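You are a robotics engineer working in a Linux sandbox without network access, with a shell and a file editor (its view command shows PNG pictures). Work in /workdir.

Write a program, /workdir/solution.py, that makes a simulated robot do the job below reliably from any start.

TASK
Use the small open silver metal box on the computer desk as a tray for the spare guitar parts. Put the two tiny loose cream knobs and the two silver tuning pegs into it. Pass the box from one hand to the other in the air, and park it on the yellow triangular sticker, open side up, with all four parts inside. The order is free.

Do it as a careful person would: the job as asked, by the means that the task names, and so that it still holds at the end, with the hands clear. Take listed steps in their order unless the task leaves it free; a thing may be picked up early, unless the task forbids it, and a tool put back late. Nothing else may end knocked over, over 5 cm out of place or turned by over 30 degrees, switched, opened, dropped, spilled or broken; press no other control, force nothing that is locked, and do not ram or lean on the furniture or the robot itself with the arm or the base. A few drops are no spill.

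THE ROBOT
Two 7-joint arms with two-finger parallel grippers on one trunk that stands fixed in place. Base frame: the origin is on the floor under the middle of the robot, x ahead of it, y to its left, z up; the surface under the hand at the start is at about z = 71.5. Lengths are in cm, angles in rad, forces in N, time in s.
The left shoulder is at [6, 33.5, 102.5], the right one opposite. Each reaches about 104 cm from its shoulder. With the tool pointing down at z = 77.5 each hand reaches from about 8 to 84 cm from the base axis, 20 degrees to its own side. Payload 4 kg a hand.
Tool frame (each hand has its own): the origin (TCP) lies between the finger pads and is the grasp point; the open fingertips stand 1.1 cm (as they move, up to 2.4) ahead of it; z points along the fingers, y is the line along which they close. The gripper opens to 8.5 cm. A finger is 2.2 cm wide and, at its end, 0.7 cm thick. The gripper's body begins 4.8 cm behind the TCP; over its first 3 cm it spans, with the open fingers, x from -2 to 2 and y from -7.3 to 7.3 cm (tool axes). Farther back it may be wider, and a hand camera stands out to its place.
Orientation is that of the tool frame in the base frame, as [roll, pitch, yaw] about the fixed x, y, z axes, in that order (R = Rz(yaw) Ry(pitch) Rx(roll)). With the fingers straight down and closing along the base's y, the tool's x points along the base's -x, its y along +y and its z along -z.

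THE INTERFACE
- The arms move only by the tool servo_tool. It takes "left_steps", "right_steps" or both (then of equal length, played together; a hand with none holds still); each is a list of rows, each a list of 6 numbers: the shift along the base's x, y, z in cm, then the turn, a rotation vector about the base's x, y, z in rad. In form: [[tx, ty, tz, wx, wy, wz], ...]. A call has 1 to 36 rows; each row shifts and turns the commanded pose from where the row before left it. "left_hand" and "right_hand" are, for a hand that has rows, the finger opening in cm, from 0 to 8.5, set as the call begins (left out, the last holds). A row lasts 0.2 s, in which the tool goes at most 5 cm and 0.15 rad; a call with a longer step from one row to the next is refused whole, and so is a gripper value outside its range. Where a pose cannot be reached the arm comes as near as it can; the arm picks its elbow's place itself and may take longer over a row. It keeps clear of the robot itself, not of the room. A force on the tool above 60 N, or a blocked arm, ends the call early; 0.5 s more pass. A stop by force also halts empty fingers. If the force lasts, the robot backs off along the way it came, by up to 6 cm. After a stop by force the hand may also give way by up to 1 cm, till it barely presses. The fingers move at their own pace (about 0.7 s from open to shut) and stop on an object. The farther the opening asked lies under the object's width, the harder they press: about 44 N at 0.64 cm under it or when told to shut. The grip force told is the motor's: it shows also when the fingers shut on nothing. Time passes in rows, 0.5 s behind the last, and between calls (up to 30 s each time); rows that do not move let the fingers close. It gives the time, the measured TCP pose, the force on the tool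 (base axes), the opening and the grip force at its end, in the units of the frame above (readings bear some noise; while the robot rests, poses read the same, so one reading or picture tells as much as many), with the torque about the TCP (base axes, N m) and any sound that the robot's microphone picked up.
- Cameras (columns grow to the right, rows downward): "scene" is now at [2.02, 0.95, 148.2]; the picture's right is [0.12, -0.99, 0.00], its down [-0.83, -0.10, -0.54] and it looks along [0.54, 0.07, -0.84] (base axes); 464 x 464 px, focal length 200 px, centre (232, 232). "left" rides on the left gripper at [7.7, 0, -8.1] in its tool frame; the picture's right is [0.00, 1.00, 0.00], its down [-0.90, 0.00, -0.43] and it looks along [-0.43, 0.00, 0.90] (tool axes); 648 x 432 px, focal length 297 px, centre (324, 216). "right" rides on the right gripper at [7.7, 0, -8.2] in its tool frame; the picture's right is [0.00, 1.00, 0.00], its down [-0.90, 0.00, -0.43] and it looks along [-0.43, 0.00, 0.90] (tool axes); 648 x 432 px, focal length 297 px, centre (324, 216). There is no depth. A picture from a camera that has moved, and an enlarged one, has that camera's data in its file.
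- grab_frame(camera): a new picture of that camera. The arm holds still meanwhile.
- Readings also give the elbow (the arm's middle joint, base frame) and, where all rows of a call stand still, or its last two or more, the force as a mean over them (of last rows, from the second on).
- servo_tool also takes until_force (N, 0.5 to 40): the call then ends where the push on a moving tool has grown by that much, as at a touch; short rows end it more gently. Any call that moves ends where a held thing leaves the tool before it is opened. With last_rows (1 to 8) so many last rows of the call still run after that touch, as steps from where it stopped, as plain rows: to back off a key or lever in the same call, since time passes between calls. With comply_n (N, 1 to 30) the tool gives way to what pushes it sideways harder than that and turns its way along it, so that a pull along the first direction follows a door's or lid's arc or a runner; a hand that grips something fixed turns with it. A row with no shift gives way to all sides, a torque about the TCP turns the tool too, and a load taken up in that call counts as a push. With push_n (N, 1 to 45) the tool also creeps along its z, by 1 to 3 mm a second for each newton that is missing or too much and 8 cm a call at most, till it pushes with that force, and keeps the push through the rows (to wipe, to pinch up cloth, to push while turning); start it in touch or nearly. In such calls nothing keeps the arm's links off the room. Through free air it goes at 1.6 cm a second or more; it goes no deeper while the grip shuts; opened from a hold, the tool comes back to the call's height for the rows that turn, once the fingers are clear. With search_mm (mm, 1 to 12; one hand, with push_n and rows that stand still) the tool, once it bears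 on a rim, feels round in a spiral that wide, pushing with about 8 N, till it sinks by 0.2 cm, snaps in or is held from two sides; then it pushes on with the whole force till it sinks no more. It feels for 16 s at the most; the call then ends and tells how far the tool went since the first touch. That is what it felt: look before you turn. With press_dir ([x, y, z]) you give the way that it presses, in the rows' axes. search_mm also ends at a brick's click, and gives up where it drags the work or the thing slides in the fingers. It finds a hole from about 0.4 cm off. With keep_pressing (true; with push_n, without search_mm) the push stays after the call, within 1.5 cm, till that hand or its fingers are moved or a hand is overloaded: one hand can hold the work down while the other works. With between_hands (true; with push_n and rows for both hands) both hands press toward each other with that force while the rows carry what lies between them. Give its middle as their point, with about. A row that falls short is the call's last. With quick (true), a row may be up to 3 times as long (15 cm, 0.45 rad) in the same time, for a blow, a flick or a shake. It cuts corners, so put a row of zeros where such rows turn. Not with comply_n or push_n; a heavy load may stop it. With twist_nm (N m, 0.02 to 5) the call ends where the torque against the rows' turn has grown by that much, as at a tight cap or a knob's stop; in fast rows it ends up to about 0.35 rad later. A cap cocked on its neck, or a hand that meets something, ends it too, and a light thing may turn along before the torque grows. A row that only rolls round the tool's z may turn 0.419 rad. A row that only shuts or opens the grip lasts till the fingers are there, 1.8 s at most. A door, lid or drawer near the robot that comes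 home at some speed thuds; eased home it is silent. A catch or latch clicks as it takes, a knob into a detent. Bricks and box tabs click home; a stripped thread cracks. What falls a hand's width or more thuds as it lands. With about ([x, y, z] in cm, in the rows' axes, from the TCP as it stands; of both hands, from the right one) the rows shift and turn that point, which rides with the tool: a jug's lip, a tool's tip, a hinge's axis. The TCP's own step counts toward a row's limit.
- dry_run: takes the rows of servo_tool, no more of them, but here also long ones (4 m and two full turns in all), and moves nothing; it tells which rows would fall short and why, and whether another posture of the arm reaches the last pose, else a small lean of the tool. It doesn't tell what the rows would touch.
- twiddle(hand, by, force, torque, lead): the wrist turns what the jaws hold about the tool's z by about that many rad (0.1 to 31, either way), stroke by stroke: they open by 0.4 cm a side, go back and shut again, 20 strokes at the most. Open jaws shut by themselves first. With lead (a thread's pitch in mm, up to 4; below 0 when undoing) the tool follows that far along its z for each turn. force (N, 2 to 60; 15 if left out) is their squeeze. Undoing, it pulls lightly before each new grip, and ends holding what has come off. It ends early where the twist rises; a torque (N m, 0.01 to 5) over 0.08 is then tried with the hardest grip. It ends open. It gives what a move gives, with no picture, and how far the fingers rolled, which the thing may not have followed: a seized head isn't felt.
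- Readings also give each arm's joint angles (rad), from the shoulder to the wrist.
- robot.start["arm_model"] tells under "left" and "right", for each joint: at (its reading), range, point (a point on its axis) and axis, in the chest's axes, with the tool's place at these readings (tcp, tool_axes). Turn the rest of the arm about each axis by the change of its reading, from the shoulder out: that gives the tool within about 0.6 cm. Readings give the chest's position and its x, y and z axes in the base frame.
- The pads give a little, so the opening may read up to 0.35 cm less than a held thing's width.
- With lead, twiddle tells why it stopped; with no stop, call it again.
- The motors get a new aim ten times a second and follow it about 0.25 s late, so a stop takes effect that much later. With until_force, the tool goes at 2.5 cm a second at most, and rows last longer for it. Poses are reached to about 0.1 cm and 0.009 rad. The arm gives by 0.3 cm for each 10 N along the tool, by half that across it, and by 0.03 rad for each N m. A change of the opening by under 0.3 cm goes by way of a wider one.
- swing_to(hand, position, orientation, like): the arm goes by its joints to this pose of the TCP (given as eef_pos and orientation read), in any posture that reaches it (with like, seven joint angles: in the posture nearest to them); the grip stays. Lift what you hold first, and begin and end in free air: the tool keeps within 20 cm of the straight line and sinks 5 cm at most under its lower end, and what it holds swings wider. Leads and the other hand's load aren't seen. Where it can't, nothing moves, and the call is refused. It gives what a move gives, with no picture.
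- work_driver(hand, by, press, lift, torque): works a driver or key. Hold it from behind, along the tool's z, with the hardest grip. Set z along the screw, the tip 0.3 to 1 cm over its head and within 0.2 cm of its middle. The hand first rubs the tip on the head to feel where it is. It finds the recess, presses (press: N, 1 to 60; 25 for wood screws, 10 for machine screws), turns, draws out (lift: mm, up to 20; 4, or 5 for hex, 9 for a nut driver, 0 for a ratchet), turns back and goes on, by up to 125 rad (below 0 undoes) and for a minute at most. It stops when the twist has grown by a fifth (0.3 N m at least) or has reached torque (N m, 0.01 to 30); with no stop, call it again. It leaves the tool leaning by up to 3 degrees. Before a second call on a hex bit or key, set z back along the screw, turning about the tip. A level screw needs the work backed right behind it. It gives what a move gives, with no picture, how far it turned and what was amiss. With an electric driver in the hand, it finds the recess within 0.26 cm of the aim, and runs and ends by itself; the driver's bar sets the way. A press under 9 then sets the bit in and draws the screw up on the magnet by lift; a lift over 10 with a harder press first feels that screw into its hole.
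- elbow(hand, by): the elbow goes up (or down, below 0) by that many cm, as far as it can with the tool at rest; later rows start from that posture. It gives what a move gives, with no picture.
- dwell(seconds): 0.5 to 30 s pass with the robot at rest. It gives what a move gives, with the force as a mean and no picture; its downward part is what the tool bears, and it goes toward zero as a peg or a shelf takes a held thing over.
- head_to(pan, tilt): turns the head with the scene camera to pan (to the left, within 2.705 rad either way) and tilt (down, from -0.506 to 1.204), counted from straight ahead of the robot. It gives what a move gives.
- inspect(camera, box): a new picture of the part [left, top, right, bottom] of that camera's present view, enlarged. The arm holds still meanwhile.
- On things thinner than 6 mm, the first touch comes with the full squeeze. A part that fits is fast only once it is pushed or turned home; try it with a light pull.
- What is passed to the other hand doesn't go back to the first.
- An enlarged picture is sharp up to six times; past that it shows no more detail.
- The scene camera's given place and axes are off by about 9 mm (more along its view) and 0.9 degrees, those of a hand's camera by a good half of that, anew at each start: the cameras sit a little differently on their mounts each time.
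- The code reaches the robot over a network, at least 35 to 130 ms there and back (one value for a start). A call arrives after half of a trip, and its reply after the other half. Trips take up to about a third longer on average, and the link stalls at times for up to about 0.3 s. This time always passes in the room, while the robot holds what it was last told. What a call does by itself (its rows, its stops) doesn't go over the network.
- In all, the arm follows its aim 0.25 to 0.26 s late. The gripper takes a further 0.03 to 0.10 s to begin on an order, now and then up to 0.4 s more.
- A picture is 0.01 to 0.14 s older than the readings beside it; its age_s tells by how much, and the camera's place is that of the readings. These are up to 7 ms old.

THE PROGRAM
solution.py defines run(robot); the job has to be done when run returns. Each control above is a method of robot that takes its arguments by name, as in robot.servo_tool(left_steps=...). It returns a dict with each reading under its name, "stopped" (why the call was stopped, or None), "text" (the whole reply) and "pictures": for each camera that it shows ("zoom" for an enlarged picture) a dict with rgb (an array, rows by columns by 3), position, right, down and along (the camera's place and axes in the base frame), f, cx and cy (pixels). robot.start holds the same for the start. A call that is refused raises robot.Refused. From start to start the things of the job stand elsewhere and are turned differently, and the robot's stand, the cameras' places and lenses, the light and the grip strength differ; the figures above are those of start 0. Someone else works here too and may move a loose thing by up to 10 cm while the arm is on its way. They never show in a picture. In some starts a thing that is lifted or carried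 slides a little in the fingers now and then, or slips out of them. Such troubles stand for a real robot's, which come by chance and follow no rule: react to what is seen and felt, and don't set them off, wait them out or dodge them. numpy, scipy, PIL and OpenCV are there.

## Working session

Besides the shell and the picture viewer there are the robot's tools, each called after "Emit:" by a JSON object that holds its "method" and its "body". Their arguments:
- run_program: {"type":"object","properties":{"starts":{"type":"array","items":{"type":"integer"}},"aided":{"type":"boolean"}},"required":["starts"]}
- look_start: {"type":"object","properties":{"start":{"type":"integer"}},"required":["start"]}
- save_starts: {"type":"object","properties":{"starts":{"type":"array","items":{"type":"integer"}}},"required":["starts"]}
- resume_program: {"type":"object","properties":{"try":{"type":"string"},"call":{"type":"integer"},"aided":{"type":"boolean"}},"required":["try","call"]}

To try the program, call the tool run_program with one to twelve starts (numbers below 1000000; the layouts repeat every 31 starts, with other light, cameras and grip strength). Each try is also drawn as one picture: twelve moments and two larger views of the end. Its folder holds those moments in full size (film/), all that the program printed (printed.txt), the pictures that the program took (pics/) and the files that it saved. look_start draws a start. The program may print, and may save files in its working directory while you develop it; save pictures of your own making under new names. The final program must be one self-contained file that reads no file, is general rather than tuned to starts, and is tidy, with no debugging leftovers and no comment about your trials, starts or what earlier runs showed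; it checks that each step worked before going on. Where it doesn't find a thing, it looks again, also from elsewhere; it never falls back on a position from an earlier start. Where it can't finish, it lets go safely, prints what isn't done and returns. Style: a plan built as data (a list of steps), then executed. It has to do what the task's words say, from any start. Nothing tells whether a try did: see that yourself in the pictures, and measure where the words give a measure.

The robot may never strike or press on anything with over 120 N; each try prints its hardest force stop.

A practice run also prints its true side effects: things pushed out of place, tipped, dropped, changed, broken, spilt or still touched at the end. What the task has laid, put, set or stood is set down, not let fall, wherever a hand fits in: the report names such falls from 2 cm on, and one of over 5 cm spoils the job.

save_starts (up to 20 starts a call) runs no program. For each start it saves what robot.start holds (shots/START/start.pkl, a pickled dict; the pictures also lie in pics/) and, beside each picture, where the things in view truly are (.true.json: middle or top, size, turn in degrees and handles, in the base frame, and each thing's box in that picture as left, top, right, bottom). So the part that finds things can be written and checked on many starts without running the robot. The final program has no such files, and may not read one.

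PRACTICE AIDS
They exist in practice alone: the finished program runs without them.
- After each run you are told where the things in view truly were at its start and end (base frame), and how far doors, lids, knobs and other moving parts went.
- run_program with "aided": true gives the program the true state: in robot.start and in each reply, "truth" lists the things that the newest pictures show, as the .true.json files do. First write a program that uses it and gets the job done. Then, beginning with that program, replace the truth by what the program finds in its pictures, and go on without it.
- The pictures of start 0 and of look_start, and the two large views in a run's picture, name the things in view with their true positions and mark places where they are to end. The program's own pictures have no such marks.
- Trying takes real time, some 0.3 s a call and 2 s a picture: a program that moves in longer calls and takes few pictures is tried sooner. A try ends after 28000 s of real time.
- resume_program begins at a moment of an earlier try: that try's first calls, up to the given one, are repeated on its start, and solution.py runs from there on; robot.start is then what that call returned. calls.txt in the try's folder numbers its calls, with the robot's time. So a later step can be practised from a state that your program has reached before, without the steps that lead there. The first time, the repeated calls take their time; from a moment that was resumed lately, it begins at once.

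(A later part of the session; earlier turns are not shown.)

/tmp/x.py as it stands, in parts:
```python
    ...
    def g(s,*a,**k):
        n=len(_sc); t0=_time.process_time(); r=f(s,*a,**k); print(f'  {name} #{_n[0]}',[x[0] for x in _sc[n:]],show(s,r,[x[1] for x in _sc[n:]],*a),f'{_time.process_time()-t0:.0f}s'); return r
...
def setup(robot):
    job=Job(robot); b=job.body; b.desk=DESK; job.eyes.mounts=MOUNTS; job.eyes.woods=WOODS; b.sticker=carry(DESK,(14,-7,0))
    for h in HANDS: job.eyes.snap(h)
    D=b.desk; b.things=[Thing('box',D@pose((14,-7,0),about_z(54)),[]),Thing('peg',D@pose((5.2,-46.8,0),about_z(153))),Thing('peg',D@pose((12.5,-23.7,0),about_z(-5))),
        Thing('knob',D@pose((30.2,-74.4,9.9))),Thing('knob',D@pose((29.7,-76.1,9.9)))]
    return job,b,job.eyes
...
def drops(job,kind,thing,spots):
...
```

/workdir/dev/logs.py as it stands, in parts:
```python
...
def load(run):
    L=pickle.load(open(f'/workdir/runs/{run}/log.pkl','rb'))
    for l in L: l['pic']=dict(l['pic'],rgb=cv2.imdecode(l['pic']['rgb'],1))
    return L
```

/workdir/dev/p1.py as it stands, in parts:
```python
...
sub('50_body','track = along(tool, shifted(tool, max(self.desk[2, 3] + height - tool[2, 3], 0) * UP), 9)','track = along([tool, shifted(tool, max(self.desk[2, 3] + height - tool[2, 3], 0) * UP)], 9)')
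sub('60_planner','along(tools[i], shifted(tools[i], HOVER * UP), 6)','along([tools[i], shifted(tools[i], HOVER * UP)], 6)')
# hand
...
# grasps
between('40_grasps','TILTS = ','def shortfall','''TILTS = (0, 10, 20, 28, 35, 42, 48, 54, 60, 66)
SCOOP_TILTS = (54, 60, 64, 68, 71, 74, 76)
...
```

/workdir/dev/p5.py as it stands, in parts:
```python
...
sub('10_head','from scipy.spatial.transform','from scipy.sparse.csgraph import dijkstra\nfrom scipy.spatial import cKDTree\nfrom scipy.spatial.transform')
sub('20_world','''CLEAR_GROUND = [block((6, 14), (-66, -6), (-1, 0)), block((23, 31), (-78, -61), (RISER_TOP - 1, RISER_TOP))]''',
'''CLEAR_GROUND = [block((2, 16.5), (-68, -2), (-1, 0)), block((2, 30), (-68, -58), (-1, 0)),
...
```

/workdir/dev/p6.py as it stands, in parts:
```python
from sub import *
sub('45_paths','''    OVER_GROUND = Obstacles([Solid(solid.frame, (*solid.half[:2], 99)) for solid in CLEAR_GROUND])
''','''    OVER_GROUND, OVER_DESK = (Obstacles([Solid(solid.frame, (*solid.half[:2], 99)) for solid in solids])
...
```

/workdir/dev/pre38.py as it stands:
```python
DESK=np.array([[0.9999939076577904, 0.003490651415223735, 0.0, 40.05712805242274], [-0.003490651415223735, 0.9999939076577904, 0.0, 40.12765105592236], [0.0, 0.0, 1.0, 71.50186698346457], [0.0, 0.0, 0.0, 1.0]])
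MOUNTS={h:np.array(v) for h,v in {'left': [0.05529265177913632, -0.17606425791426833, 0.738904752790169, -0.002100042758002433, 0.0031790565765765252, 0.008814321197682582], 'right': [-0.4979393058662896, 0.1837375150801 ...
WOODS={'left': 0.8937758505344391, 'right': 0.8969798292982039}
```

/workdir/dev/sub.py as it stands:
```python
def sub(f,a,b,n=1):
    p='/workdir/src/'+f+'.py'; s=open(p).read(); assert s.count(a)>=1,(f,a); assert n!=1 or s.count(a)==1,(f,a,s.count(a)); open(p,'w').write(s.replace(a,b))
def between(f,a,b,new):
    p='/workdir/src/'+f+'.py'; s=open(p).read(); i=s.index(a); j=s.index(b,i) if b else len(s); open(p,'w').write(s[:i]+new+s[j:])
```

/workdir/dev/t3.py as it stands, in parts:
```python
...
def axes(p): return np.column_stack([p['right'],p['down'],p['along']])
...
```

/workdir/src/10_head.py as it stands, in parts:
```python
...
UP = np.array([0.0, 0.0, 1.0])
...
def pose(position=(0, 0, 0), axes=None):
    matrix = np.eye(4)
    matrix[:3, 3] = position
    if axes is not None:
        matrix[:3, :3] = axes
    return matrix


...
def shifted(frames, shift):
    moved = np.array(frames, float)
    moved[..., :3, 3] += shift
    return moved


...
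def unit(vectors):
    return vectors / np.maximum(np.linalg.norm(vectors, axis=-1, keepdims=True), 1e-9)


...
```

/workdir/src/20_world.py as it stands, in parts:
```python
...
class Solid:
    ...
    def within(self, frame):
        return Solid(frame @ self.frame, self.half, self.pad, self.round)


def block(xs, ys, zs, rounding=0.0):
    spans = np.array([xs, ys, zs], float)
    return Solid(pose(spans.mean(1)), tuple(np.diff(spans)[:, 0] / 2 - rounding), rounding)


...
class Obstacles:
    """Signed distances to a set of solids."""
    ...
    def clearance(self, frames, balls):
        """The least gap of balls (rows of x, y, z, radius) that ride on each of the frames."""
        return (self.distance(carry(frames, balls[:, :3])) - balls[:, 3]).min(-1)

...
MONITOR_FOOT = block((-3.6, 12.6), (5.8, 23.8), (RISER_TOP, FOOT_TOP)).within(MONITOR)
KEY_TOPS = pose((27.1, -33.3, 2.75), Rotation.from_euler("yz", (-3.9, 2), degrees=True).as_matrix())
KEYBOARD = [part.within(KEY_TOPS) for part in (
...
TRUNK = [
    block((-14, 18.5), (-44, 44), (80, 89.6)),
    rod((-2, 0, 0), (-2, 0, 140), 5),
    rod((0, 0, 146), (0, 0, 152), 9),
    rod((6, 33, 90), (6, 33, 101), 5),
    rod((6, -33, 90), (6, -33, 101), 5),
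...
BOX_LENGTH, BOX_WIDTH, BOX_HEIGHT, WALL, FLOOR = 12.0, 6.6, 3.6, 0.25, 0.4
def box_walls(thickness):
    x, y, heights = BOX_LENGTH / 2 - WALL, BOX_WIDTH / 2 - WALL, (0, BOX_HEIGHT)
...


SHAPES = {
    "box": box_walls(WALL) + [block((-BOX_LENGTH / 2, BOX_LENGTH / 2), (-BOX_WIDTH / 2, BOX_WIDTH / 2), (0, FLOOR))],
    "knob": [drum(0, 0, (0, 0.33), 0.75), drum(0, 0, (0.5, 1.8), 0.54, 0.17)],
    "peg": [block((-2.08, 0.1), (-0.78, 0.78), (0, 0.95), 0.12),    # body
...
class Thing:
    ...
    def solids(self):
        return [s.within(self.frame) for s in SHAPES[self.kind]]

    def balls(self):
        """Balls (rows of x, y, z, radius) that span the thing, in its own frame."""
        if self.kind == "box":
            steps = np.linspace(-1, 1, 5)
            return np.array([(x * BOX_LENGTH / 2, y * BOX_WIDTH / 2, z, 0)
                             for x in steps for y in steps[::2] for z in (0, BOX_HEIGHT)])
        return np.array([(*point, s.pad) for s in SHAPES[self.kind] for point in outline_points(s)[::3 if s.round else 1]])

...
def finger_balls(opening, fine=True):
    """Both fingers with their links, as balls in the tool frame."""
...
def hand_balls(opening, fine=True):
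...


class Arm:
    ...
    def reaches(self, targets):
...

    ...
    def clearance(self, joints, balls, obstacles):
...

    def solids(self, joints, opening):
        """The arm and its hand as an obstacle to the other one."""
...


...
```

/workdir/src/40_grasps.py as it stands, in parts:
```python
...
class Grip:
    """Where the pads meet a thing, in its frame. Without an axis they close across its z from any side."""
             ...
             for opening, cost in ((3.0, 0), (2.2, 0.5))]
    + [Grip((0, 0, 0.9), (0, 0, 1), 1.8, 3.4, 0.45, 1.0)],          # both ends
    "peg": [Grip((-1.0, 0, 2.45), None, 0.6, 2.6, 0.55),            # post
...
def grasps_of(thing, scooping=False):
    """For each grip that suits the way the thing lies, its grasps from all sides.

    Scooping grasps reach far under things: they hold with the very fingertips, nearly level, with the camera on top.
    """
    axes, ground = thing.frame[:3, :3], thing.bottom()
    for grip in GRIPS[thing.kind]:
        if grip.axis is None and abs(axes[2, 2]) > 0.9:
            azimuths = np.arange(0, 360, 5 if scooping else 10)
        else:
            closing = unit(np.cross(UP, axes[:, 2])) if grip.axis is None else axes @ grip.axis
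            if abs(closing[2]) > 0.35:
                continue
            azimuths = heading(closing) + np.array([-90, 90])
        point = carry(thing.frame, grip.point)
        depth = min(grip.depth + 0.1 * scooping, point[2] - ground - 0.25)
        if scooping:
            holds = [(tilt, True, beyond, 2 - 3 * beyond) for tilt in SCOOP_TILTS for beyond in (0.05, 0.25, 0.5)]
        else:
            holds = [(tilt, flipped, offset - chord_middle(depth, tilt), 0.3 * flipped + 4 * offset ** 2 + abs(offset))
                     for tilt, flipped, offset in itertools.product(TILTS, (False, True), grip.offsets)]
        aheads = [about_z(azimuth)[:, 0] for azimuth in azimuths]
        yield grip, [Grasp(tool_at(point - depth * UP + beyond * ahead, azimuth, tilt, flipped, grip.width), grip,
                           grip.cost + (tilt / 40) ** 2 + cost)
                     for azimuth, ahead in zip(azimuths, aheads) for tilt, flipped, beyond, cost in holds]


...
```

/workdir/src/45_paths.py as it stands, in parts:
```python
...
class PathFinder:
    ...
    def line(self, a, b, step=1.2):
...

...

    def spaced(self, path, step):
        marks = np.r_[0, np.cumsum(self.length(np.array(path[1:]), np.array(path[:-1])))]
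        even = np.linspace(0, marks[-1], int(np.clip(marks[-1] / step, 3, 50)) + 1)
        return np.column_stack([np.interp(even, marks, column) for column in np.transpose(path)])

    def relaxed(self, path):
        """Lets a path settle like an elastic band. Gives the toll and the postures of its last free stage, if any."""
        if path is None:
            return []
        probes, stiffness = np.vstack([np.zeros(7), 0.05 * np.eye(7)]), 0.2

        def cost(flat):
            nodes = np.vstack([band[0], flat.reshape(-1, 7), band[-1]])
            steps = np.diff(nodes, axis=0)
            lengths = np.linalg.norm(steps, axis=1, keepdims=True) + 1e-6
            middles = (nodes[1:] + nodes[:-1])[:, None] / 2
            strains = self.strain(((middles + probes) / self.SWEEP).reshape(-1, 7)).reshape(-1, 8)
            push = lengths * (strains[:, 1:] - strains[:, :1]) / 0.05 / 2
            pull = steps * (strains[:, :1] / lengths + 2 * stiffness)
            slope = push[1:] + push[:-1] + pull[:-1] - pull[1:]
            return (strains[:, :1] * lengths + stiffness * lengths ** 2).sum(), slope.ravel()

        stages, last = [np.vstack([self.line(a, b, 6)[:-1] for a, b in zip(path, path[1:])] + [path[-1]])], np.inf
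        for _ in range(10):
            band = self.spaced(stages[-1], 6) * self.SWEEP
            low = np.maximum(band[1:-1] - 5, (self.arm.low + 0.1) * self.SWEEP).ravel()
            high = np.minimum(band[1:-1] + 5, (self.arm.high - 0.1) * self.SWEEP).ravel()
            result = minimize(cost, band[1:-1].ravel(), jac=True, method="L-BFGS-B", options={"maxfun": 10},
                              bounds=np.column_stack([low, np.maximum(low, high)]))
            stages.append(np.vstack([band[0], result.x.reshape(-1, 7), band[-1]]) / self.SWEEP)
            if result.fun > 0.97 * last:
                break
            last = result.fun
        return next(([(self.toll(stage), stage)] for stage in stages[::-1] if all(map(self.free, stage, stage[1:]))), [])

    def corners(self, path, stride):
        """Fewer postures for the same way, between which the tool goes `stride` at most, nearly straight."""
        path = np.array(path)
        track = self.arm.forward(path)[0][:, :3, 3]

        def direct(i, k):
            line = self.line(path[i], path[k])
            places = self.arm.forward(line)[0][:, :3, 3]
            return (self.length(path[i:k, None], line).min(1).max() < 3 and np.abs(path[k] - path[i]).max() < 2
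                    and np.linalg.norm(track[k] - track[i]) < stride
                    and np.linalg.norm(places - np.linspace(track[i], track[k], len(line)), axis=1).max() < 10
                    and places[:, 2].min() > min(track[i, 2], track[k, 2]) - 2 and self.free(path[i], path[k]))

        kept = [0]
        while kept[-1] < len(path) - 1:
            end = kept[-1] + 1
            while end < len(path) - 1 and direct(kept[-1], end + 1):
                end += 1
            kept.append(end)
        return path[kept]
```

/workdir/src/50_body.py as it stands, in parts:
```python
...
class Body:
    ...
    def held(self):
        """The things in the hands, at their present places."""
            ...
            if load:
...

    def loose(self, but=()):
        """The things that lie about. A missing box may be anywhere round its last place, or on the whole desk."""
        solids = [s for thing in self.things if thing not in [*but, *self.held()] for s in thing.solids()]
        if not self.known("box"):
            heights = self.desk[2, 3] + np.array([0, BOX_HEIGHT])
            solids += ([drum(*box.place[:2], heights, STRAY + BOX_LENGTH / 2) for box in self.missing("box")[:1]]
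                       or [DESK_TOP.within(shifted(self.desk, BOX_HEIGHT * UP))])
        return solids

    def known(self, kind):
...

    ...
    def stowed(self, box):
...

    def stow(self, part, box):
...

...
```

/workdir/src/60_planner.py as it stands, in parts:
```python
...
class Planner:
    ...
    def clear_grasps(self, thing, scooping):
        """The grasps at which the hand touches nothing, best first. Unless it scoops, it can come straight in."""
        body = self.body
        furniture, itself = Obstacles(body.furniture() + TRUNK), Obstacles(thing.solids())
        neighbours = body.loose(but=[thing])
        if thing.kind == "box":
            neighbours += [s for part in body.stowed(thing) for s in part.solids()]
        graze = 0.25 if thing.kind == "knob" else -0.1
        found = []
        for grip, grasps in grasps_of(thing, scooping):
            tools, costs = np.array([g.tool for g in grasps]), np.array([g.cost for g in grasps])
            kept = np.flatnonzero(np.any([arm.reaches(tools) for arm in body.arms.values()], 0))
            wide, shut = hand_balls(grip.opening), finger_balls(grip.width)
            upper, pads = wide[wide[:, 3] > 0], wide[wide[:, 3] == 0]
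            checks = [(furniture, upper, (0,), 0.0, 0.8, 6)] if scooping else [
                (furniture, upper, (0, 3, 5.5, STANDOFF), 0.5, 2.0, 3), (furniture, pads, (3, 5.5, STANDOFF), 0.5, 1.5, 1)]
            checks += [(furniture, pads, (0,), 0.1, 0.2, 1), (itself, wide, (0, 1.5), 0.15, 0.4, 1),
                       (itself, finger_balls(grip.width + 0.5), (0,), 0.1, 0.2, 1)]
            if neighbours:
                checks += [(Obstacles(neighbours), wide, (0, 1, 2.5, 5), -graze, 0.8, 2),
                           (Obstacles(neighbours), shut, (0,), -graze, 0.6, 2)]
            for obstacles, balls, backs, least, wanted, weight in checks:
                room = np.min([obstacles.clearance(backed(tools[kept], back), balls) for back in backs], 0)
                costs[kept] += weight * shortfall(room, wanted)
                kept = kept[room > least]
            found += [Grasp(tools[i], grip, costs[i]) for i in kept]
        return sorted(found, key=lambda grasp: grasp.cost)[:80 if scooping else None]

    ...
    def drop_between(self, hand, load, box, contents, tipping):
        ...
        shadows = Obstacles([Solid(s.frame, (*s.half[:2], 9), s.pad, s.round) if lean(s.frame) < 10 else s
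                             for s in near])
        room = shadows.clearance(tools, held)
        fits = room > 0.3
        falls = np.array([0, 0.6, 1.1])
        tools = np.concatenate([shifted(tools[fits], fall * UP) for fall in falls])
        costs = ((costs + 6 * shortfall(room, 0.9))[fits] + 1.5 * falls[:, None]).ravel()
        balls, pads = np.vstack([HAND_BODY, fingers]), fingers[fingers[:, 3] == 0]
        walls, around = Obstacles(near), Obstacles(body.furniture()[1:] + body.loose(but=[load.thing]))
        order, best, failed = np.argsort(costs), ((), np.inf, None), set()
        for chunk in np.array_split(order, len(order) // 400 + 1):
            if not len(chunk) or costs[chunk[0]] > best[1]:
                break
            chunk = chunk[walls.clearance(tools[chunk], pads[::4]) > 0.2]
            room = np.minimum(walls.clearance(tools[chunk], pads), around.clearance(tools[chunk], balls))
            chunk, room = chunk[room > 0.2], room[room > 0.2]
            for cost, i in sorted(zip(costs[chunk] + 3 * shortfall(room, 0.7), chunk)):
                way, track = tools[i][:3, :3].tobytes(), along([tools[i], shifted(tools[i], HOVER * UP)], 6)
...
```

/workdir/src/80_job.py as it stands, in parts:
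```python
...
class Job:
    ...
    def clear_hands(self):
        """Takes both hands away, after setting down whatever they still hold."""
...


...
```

Emit:
{"method": "resume_program", "body": {"try": "009_start38", "call": 118, "aided": true}}

```text
start 38: the program ran to its end; ended at 1062 s after 312 calls; force stops 0; side effects: amp knob is still touched; picture: runs/013_start38/film.png
truly, at the start (base frame, cm): spare guitar knob middle [70.3, -34.4, 82.3], turned -90.0 degrees; open pedal shell middle [46.3, 1.9, 73.3], turned 98.0 degrees; spare guitar knob middle [69.8, -36.0, 82.3], turned -90.0 degrees; spare tuning peg middle [44.3, 18.7, 73.0], turned 14.0 degrees; spare tuning peg middle [45.2, -6.8, 73.0], turned 153.0 degrees; triangle sticker middle [55.1, 33.2, 71.5], turned -90.0 degrees; wireless microphone middle [48.2, -0.4, 91.1], turned -90.0 degrees; alt key middle [61.1, 21.3, 73.6], slid to -0.0 (shut 0.0, open 0.3); function key middle [61.0, 23.6, 73.6], slid to -0.0 (shut 0.0, open 0.3); control key middle [60.9, 25.9, 73.6], slid to -0.0 (shut 0.0, open 0.3); letter z key middle [62.9, 22.1, 73.7], slid to -0.0 (shut 0.0, open 0.3); letter x key middle [62.9, 20.3, 73.7], slid to -0.0 (shut 0.0, open 0.3); shift key middle [62.8, 25.0, 73.7], slid to -0.0 (shut 0.0, open 0.3); letter c key middle [63.0, 18.4, 73.7], slid to -0.0 (shut 0.0, open 0.3); space key middle [61.3, 14.5, 73.5], slid to -0.0 (shut 0.0, open 0.3); letter v key middle [63.1, 16.6, 73.7], slid to -0.0 (shut 0.0, open 0.3)
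truly, at the end (base frame, cm): spare guitar knob middle [51.2, 12.9, 76.6], turned 104.0 degrees; open pedal shell middle [55.0, 34.0, 73.4], turned 163.0 degrees; spare tuning peg middle [52.5, 16.3, 73.0], turned -5.0 degrees; spare tuning peg middle [45.2, -6.8, 73.0], turned 153.0 degrees; triangle sticker middle [55.1, 33.2, 71.5], turned -90.0 degrees; space key middle [61.4, 14.5, 73.5], slid to -0.0 (shut 0.0, open 0.3); second alt key middle [61.6, 7.7, 73.5], slid to -0.0 (shut 0.0, open 0.3); letter n key middle [63.2, 13.0, 73.7], slid to -0.0 (shut 0.0, open 0.3); letter b key middle [63.2, 14.8, 73.7], slid to -0.0 (shut 0.0, open 0.3); letter m key middle [63.3, 11.2, 73.7], slid to -0.0 (shut 0.0, open 0.3); letter v key middle [63.1, 16.6, 73.7], slid to -0.0 (shut 0.0, open 0.3); comma key middle [63.4, 9.3, 73.7], slid to -0.0 (shut 0.0, open 0.3); system key middle [61.7, 5.4, 73.5], slid to -0.0 (shut 0.0, open 0.3); letter c key middle [63.0, 18.4, 73.7], slid to -0.0 (shut 0.0, open 0.3); alt key middle [61.1, 21.3, 73.6], slid to -0.0 (shut 0.0, open 0.3); period key middle [63.4, 7.5, 73.7], slid to -0.0 (shut 0.0, open 0.3)
truly, parts that move: alt key slides from 0 (shut) to 3 (open) mm: -0 at the start, -0 to -0 on the way, -0 at the end; function key slides from 0 (shut) to 3 (open) mm: -0 at the start, -0 to -0 on the way, -0 at the end; control key slides from 0 (shut) to 3 (open) mm: -0 at the start, -0 to -0 on the way, -0 at the end; letter z key slides from 0 (shut) to 3 (open) mm: -0 at the start, -0 to -0 on the way, -0 at the end; letter x key slides from 0 (shut) to 3 (open) mm: -0 at the start, -0 to -0 on the way, -0 at the end; shift key slides from 0 (shut) to 3 (open) mm: -0 at the start, -0 to -0 on the way, -0 at the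 end; letter c key slides from 0 (shut) to 3 (open) mm: -0 at the start, -0 to -0 on the way, -0 at the end; space key slides from 0 (shut) to 3 (open) mm: -0 at the start, -0 to -0 on the way, -0 at the end
no spot 19 -50
dropped knob 22 -48 3
trouble the knob slipped out of the right hand
dropped knob 25 -25 3
dropped knob 18 -20 3
trouble the left hand was blocked at the knob
trouble the left hand was blocked at the knob
trouble the left hand was blocked at the knob
dropped knob 27 -50 4
trouble the left hand shut to 0.01 cm at the knob
trouble the left hand shut to 0.00 cm at the knob
dropped knob 21 -35 3
left
cpu 141 sim 1061.7
```

```bash
cd /workdir; grep -v '^    #' runs/013_start38/trace.txt | cut -c1-190; grep -n STOP runs/013_start38/trace.txt | cut -c1-150
```

```text
  check #5 [1.29, 1.29] knob True [ 30.44 -74.45   9.9 ] err[ 0.03 -0.03  0.  ] lean0/0 0s
  truth knob [ 30.4  -74.42  10.8 ] 0 -61.0
  truth knob [ 29.91 -76.42  10.8 ] 0 -88.0
  check #8 [1.06, 1.16] knob True [ 30.44 -74.47   9.9 ] err[ 0.04 -0.05  0.  ] lean0/0 0s
no spot 19 -50
dropped knob 22 -48 3
  pick_out #30 [0.98] knob 0.98 [ 11.23 -48.1    0.79] err[0.   0.01 0.05] lean99/100 1s
  truth knob [ 12.11 -48.09   0.6 ] 100 -104.0
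  check #35 [0.99, 0.95] knob True [ 11.22 -48.1    0.79] err[-0.    0.01  0.05] lean99/100 0s
trouble the knob slipped out of the right hand
  pick_out #56 [1.0] knob 1.00 [ 23.95 -26.06   3.38] err[-0.    0.06  0.04] lean99/94 1s
  truth knob [ 24.83 -26.04   3.2 ] 94 -90.0
  check #59 [1.11, 1.03] knob True [ 23.95 -26.     3.38] err[0.   0.09 0.04] lean99/94 1s
  REFUSED swing_to left [ 0.18  0.81 -0.08  1.86  2.1  -0.56  1.26] from [ 0.05  0.78 -0.39  2.01  1.41 -0.01  1.43]
dropped knob 25 -25 3
  pick_out #81 [1.11] knob 1.11 [ 22.04 -27.94   3.24] err[-0.02  0.09  0.  ] lean99/96 1s
  truth knob [ 22.94 -28.15   3.1 ] 96 -96.0
  check #84 [1.0, 1.08] knob True [ 22.05 -27.94   3.24] err[-0.01  0.09  0.  ] lean99/96 1s
dropped knob 18 -20 3
  pick_out #103 [1.03] knob 1.03 [ 13.71 -14.13   0.79] err[0.   0.03 0.05] lean99/100 1s
  truth knob [ 14.59 -14.08   0.6 ] 100 93.0
  check #106 [1.04, 1.03] knob True [ 13.71 -14.13   0.79] err[0.   0.03 0.05] lean99/100 0s
trouble the left hand was blocked at the knob
  truth knob [ 14.59 -14.08   0.6 ] 100 93.0
  pick_out #117 [1.13] knob 1.05 [ 13.73 -14.17   0.79] err[0.02 0.02 0.05] lean99/100 1s
  truth knob [ 14.59 -14.08   0.6 ] 100 93.0
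  check #120 [1.0, 1.06] knob True [ 13.71 -14.14   0.79] err[0.01 0.03 0.05] lean99/100 0s
trouble the left hand was blocked at the knob
  truth knob [ 14.59 -14.08   0.6 ] 100 93.0
  pick_out #135 [0.99, 0.33, 0.26, 0.27, 0.32] knob 0.86 [ 14.11 -14.37   0.79] err[0.1  0.06 0.05] lean99/100 4s
  pick_out #140 [1.06] knob 0.92 [ 14.06 -14.33   0.79] err[0.06 0.09 0.05] lean99/100 1s
  truth knob [ 14.89 -14.38   0.6 ] 100 91.0
  check #143 [0.82, 0.94] knob True [ 14.05 -14.35   0.79] err[0.04 0.08 0.05] lean99/100 1s
trouble the left hand was blocked at the knob
  truth knob [ 14.89 -14.38   0.6 ] 100 91.0
  pick_out #154 [0.98] knob 0.98 [ 14.67 -15.57   0.79] err[0.05 0.08 0.05] lean99/100 1s
  truth knob [ 15.5  -15.47   0.6 ] 100 57.0
  check #160 [1.11, 0.96] knob True [ 14.69 -15.59   0.79] err[0.07 0.06 0.05] lean99/100 0s
dropped knob 27 -50 4
  pick_out #185 [0.41, 0.77, 0.47, 0.39, 0.32, 0.25, 0.55] knob 0.77 [ 25.07 -49.53   3.31] err[0.02 0.04 0.17] lean99/104 6s
  pick_out #194 [1.17] knob 1.17 [ 25.04 -49.56   3.33] err[-0.01  0.01  0.19] lean99/104 1s
  truth knob [ 24.41 -48.94   3.  ] 104 50.0
  check #206 [1.25, 1.11] knob True [ 25.04 -49.53   3.33] err[-0.01  0.04  0.19] lean99/104 0s
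trouble the left hand shut to 0.01 cm at the knob
  truth knob [ 24.41 -48.94   3.  ] 104 50.0
  pick_out #227 [0.38, 0.87, 0.04, 0.5, 0.43] knob 0.81 [ 24.44 -49.99   3.28] err[-0.    0.07  0.14] lean99/105 4s
  pick_out #236 [1.2] knob 1.11 [ 24.41 -50.03   3.28] err[-0.03  0.04  0.14] lean99/105 1s
  truth knob [ 23.72 -49.55   3.  ] 105 62.0
  check #245 [0.92, 1.09] knob True [ 24.41 -50.06   3.28] err[-0.02  0.03  0.14] lean99/105 0s
trouble the left hand shut to 0.00 cm at the knob
  truth knob [ 23.72 -49.55   3.  ] 105 62.0
  pick_out #265 [0.41, 0.86, 0.56, 0.03, 0.26, 0.26] knob 0.75 [ 24.63 -50.26   3.27] err[-0.05 -0.01  0.14] lean99/105 5s
  pick_out #274 [1.1] knob 0.95 [ 24.67 -50.27   3.29] err[-0.01 -0.02  0.15] lean99/105 1s
  truth knob [ 23.82 -50.04   3.  ] 105 67.0
  check #280 [0.89, 0.99] knob True [ 24.67 -50.25   3.29] err[-0.01 -0.01  0.15] lean99/105 1s
dropped knob 21 -35 3
  pick_out #301 [1.17] knob 1.17 [ 10.29 -27.16   0.79] err[ 0.04 -0.08  0.05] lean99/100 1s
  truth knob [ 11.14 -27.19   0.6 ] 100 115.0
  check #307 [1.24, 1.13] knob True [ 10.31 -27.14   0.79] err[ 0.05 -0.06  0.05] lean99/100 0s
left
cpu 141 sim 1061.7
109:    #108 t524.2 servo l [ 13.63 -14.17   6.04] az4 t20 w3.02 F1.4  STOP ose now lies on the row's line, as far along as the tool got
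110:    #109 t525.2 servo l [ 13.59 -14.1    6.  ] az4 t20 w2.99 F1.4  STOP ose now lies on the row's line, as far along as the tool got
124:    #122 t549.8 servo l [ 13.66 -14.17   5.9 ] az8 t20 w3.04 F2.9  STOP ose now lies on the row's line, as far along as the tool got
125:    #123 t550.9 servo l [ 13.61 -14.2    5.79] az7 t20 w3.04 F2.0  STOP ose now lies on the row's line, as far along as the tool got
142:    #145 t593.9 servo l [ 13.46 -14.47   5.71] az3 t28 w2.97 F1.0  STOP ose now lies on the row's line, as far along as the tool got
143:    #146 t595.1 servo l [ 13.55 -14.38   5.57] az3 t28 w2.97 F1.3  STOP ose now lies on the row's line, as far along as the tool got
```

```bash
cd /workdir; grep -E '^    #(20[5-9]|21[0-2]|24[5-9]|250|28[0-4]|59|6[0-3]|3[5-9]|4[0-9]) ' runs/013_start38/trace.txt | cut -c1-150; ls runs/013_start38/pics | grep -E '^(3[1-2][0-9]|36[0-9]|39[0-9]).*png' | tr '\n' ' '
```

```text
    #36 t356.1 servo r [ 14.64 -47.91   6.46] az-178 t28 w3.01 F1.0  
    #37 t358.5 servo r [ 12.86 -48.11   2.8 ] az-178 t28 w3.01 F1.1  
    #38 t359.9 servo r [ 12.87 -48.15   2.82] az-179 t28 w1.44 F0.3  
    #39 t361.0 servo r [ 12.77 -48.1    3.93] az-178 t28 w1.44 F1.2  
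    #40 t362.4 servo r [ 14.82 -47.91   6.36] az-179 t28 w1.44 F0.8  
    #41 t365.9 swing r [ 14.23 -42.51   5.77] az180 t25 w1.44 F0.6  
    #42 t366.9 swing r [ 15.6  -39.65   5.66] az176 t22 w1.44 F0.5  
    #43 t368.7 swing r [ 12.95 -32.12   6.85] az172 t20 w1.44 F0.9  
    #44 t371.6 swing r [  9.87 -25.97   7.75] az-179 t15 w1.44 F0.2  
    #45 t378.2 swing r [  8.92 -27.53   6.02] az-121 t15 w1.44 F0.3  
    #46 t382.2 swing r [  5.53 -24.84   5.59] az-100 t18 w1.44 F1.6  
    #47 t383.6 swing r [ 19.06 -28.81  13.28] az-51 t28 w0.02 F1.8 ['thud'] 
    #48 t384.8 servo r [ 19.01 -28.82  13.23] az-51 t28 w1.41 F1.1  
    #49 t388.8 swing r [  7.68 -78.29  44.54] az-92 t28 w1.41 F0.4  
    #60 t419.6 servo l [ 23.54 -26.16   9.26] az5 t20 w2.97 F0.4  
    #61 t422.0 servo l [ 24.91 -25.94   5.41] az5 t20 w2.97 F0.4  
    #62 t423.4 servo l [ 24.89 -25.97   5.36] az4 t20 w1.07 F0.5  
    #63 t425.3 servo l [ 24.89 -25.91  10.08] az4 t20 w1.07 F0.9  
    #205 t745.3 swing l [ 22.52 -47.15  13.26] az-45 t10 w2.99 F0.6  
    #207 t748.5 servo l [ 23.11 -47.51   9.22] az-45 t10 w2.99 F1.2  
    #208 t750.7 servo l [ 23.69 -48.14   5.41] az-45 t10 w2.99 F0.9  
    #209 t752.1 servo l [ 23.68 -48.17   5.5 ] az-45 t10 w0.01 F1.5 ['click, click, click, click'] 
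    #210 t753.5 servo l [ 23.67 -48.17   5.37] az-47 t10 w2.99 F1.5  
    #211 t754.3 servo l [ 23.56 -48.05   5.42] az-45 t10 w2.99 F0.3  
    #212 t755.5 servo l [ 23.02 -47.58   9.28] az-42 t10 w2.99 F0.4  
    #246 t865.3 servo l [ 22.15 -48.42   9.29] az-37 t10 w2.99 F0.8  
    #247 t867.7 servo l [ 22.82 -48.91   5.36] az-36 t10 w2.99 F1.0  
    #248 t869.1 servo l [ 22.77 -48.89   5.4 ] az-36 t10 w0.0 F1.2 ['click, click, click, click'] 
    #249 t870.5 servo l [ 22.76 -48.88   5.32] az-36 t10 w2.99 F0.5  
    #250 t871.4 servo l [ 22.88 -48.88   5.31] az-37 t10 w2.99 F1.0  
    #281 t977.3 servo l [ 24.1  -48.48   9.12] az-104 t20 w3.39 F1.1  
    #282 t979.5 servo l [ 23.88 -49.74   5.34] az-104 t20 w3.39 F0.5  
    #283 t981.0 servo l [ 23.89 -49.71   5.36] az-103 t20 w1.85 F0.4  
    #284 t982.9 servo l [ 23.91 -49.76   9.88] az-104 t20 w1.85 F0.6  
310_left.png 312_left.png 313_zoom.png 320_zoom.png 369_zoom.png 390_zoom.png 391_zoom.png 396_right.png 
```

```bash
cd /workdir; export OMP_NUM_THREADS=1; cat > /tmp/e.py <<'E'
import sys; sys.path.insert(0,'dev')
from sub import *
sub('20_world','KEY_TOPS = pose((27.1, -33.3, 2.75), Rotation.from_euler("yz", (-3.9, 2), degrees=True).as_matrix())',
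 'KEY_TOPS = pose((27.1, -33.3, 2.72), Rotation.from_euler("xyz", (0.15, -3.9, 2), degrees=True).as_matrix())')
sub('20_world','''    def balls(self):
        """Balls (rows''','''    def bulk(self):
        """Its solids, with a box taken as full."""
        return [FULL_BOX.within(self.frame)] if self.kind == "box" else self.solids()

    def balls(self):
        """Balls (rows''')
sub('20_world','''SHAPES = {
    "box": box_walls(WALL) + [block((-BOX_LENGTH / 2, BOX_LENGTH / 2), (-BOX_WIDTH / 2, BOX_WIDTH / 2), (0, FLOOR))],
''','''BOX_FLOOR, FULL_BOX = (block((-BOX_LENGTH / 2, BOX_LENGTH / 2), (-BOX_WIDTH / 2, BOX_WIDTH / 2), (0, top))
                       for top in (FLOOR, BOX_HEIGHT))
SHAPES = {
    "box": box_walls(WALL) + [BOX_FLOOR],
''')
sub('50_body','[*but, *self.held()] for s in thing.solids()]','[*but, *self.held()] for s in thing.bulk()]')
sub('60_planner','''        walls, around = Obstacles(near), Obstacles(body.furniture()[1:] + body.loose(but=[load.thing]))
''','''        walls, around = Obstacles(near), Obstacles(body.furniture()[1:] + body.loose(but=[load.thing, box]) + box.solids())
''')
between('60_planner','        furniture, itself = Obstacles(body.furniture() + TRUNK), Obstacles(thing.solids())','            upper, pads =','''        fixed = body.furniture() + TRUNK + [s for box in body.known("box") if box is not thing for s in box.bulk()]
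        furniture, itself = Obstacles(fixed), Obstacles(thing.solids())
        neighbours = body.loose(but=[thing])
        if thing.kind == "box":
            neighbours += [s for part in body.stowed(thing) for s in part.solids()]
        graze = 0.25 if thing.kind == "knob" else -0.1
        found = []
        for grip, grasps in grasps_of(thing, scooping):
            tools, costs = np.array([g.tool for g in grasps]), np.array([g.cost for g in grasps])
            kept = np.flatnonzero(np.any([arm.reaches(tools) for arm in body.arms.values()], 0))
            wide, shut = hand_balls(grip.opening), finger_balls(grip.width)
''')
sub('60_planner','''            checks = [(furniture, upper, (0,), 0.0, 0.8, 6)] if scooping''','''            lifts = np.clip(0.15 - furniture.clearance(tools[kept], np.vstack([pads, shut[shut[:, 3] == 0]])), 0, 0.25)
            tools[kept], costs[kept] = shifted(tools[kept], lifts[:, None] * UP), costs[kept] + 6 * lifts
            checks = [(furniture, upper, (0,), 0.0, 0.8, 6)] if scooping''')
sub('40_grasps','Grip((0, 0, 0.9), (0, 0, 1), 1.8, 3.4, 0.45, 1.0)]','Grip((0, 0, 0.9), (0, 0, 1), 1.8, 3.4, 0.45)]     ')
sub('40_grasps','''        if grip.axis is None and abs(axes[2, 2]) > 0.9:
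''','''        rolling = grip.axis is None and abs(axes[2, 2]) < 0.9
        if grip.axis is None and not rolling:
''')
sub('40_grasps','closing = unit(np.cross(UP, axes[:, 2])) if grip.axis is None else','closing = unit(np.cross(UP, axes[:, 2])) if rolling else')
sub('40_grasps','point[2] - ground - 0.25)','point[2] - lowest - (0.1 if rolling else 0.25))')
sub('40_grasps','axes, ground = thing','axes, lowest = thing')
sub('40_grasps','grip.cost + (tilt / 40) ** 2 + cost)','grip.cost + 2 * rolling + (tilt / 40) ** 2 + cost)')
sub('45_paths','''        stages, last = [np.vstack([self.line(a, b, 6)[:-1] for a, b in zip(path, path[1:])] + [path[-1]])], np.inf
''','''        stages, last = [self.divided(path)], np.inf
''')
sub('45_paths','''    def spaced(self''','''    def divided(self, path):
        return np.vstack([self.line(a, b, 6)[:-1] for a, b in zip(path, path[1:])] + [path[-1]])

    def spaced(self''')
sub('45_paths','''        path = np.array(path)
        track''','''        path = self.divided(path)
        track''')
E
python3 /tmp/e.py; grep -n "both ends" src/40_grasps.py
cat > /tmp/r.py <<'E'
def _run(robot):
    job,b,e=setup(robot)
    h=drops(job,'knob',b.things[3],[(26,-50,1),(24,-48,1),(19,-30,1),(32,-20,2),(17,-45,2),(22,-16,2),(28,-36,1)])
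    if h: job.stow('knob',1)
    h=drops(job,'peg',b.things[1],[(19,-50,3),(23,-30,3),(18,-22,4),(10,-72,4),(17,-35,3)])
    if h: job.stow('peg',1)
    job.clear_hands()
E
cat dev/pre38.py dev/trace.py dev/x3.py /tmp/r.py > /tmp/x.py; sh dev/mk.sh /tmp/x.py
```

```text
18:    + [Grip((0, 0, 0.9), (0, 0, 1), 1.8, 3.4, 0.45)]     ,          # both ends
23:            Grip((0, 0, 0.75), (1, 0, 0), 4.3, 6.0, 0.5, 2.0)],     # both ends
2287 solution.py
```

Emit:
{"method": "resume_program", "body": {"try": "009_start38", "call": 118, "aided": true}}

```text
start 38: the program crashed; ended at 1950 s after 710 calls; force stops 0; side effects: spare tuner is still touched; picture: runs/014_start38/film.png
truly, at the start (base frame, cm): spare guitar knob middle [70.3, -34.4, 82.3], turned -90.0 degrees; open pedal shell middle [46.3, 1.9, 73.3], turned 98.0 degrees; spare guitar knob middle [69.8, -36.0, 82.3], turned -90.0 degrees; spare tuning peg middle [44.3, 18.7, 73.0], turned 14.0 degrees; spare tuning peg middle [45.2, -6.8, 73.0], turned 153.0 degrees; triangle sticker middle [55.1, 33.2, 71.5], turned -90.0 degrees; wireless microphone middle [48.2, -0.4, 91.1], turned -90.0 degrees; alt key middle [61.1, 21.3, 73.6], slid to -0.0 (shut 0.0, open 0.3); function key middle [61.0, 23.6, 73.6], slid to -0.0 (shut 0.0, open 0.3); control key middle [60.9, 25.9, 73.6], slid to -0.0 (shut 0.0, open 0.3); letter z key middle [62.9, 22.1, 73.7], slid to -0.0 (shut 0.0, open 0.3); letter x key middle [62.9, 20.3, 73.7], slid to -0.0 (shut 0.0, open 0.3); shift key middle [62.8, 25.0, 73.7], slid to -0.0 (shut 0.0, open 0.3); letter c key middle [63.0, 18.4, 73.7], slid to -0.0 (shut 0.0, open 0.3); space key middle [61.3, 14.5, 73.5], slid to -0.0 (shut 0.0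, open 0.3); letter v key middle [63.1, 16.6, 73.7], slid to -0.0 (shut 0.0, open 0.3)
truly, at the end (base frame, cm): open pedal shell middle [53.9, 33.1, 73.4], turned 144.0 degrees; spare tuning peg middle [52.5, 16.3, 73.0], turned -5.0 degrees; spare tuning peg middle [54.3, 33.1, 78.2], turned -32.0 degrees; triangle sticker middle [55.1, 33.2, 71.5], turned -90.0 degrees; shift key middle [62.8, 25.0, 73.7], slid to -0.0 (shut 0.0, open 0.3); space key middle [61.3, 14.5, 73.5], slid to -0.0 (shut 0.0, open 0.3); driver disc middle [76.3, 33.9, 71.6], turned -78.0 degrees; mug middle [58.0, 60.0, 80.7], turned -90.0 degrees; computer keyboard middle [67.0, 6.7, 72.8], turned -88.0 degrees; eraser middle [79.2, 9.2, 73.3], turned -78.0 degrees; wireless microphone middle [48.2, -0.4, 91.1], turned -90.0 degrees; string packet middle [47.0, 69.0, 76.3], turned -73.0 degrees; microphone boom middle [49.1, -23.3, 95.0], turned to -0.0 degrees (shut 0.0, open 40.0); headphone cord middle [73.2, -1.6, 78.8]; audio recorder middle [77.0, 67.0, 83.7], turned -90.0 degrees; wide monitor screen middle [85.1, 7.6, 90.0], turned to -0.1 degrees (shut -2.0, open 15.0)
truly, parts that move: alt key slides from 0 (shut) to 3 (open) mm: -0 at the start, -0 to -0 on the way, -0 at the end; function key slides from 0 (shut) to 3 (open) mm: -0 at the start, -0 to -0 on the way, -0 at the end; control key slides from 0 (shut) to 3 (open) mm: -0 at the start, -0 to -0 on the way, -0 at the end; letter z key slides from 0 (shut) to 3 (open) mm: -0 at the start, -0 to -0 on the way, -0 at the end; letter x key slides from 0 (shut) to 3 (open) mm: -0 at the start, -0 to -0 on the way, -0 at the end; shift key slides from 0 (shut) to 3 (open) mm: -0 at the start, -0 to -0 on the way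, -0 at the end; letter c key slides from 0 (shut) to 3 (open) mm: -0 at the start, -0 to -0 on the way, -0 at the end; space key slides from 0 (shut) to 3 (open) mm: -0 at the start, -0 to -0 on the way, -0 at the end
no spot 26 -50
dropped knob 24 -48 1
trouble the knob slipped out of the left hand
dropped knob 32 -20 2
trouble the knob was not found
trouble the knob was not found
trouble the knob was not found
trouble the knob was not found
GAVE UP
dropped peg 19 -50 3
trouble the peg slipped out of the left hand
trouble the peg slipped out of the left hand
no spot 10 -72
dropped peg 17 -35 3
cpu 498 sim 1949.7
Traceback (most recent call last):
  File "solution.py", line 2247, in run
    try: _run(robot)
         ~~~~^^^^^^^
  File "solution.py", line 2286, in _run
    if h: job.stow('peg',1)
          ~~~~~~~~^^^^^^^^^
  File "solution.py", line 2101, in stow
    raise Trouble("the box is no longer where it was parked")
<run_path>.Trouble: the box is no longer where it was parked
```

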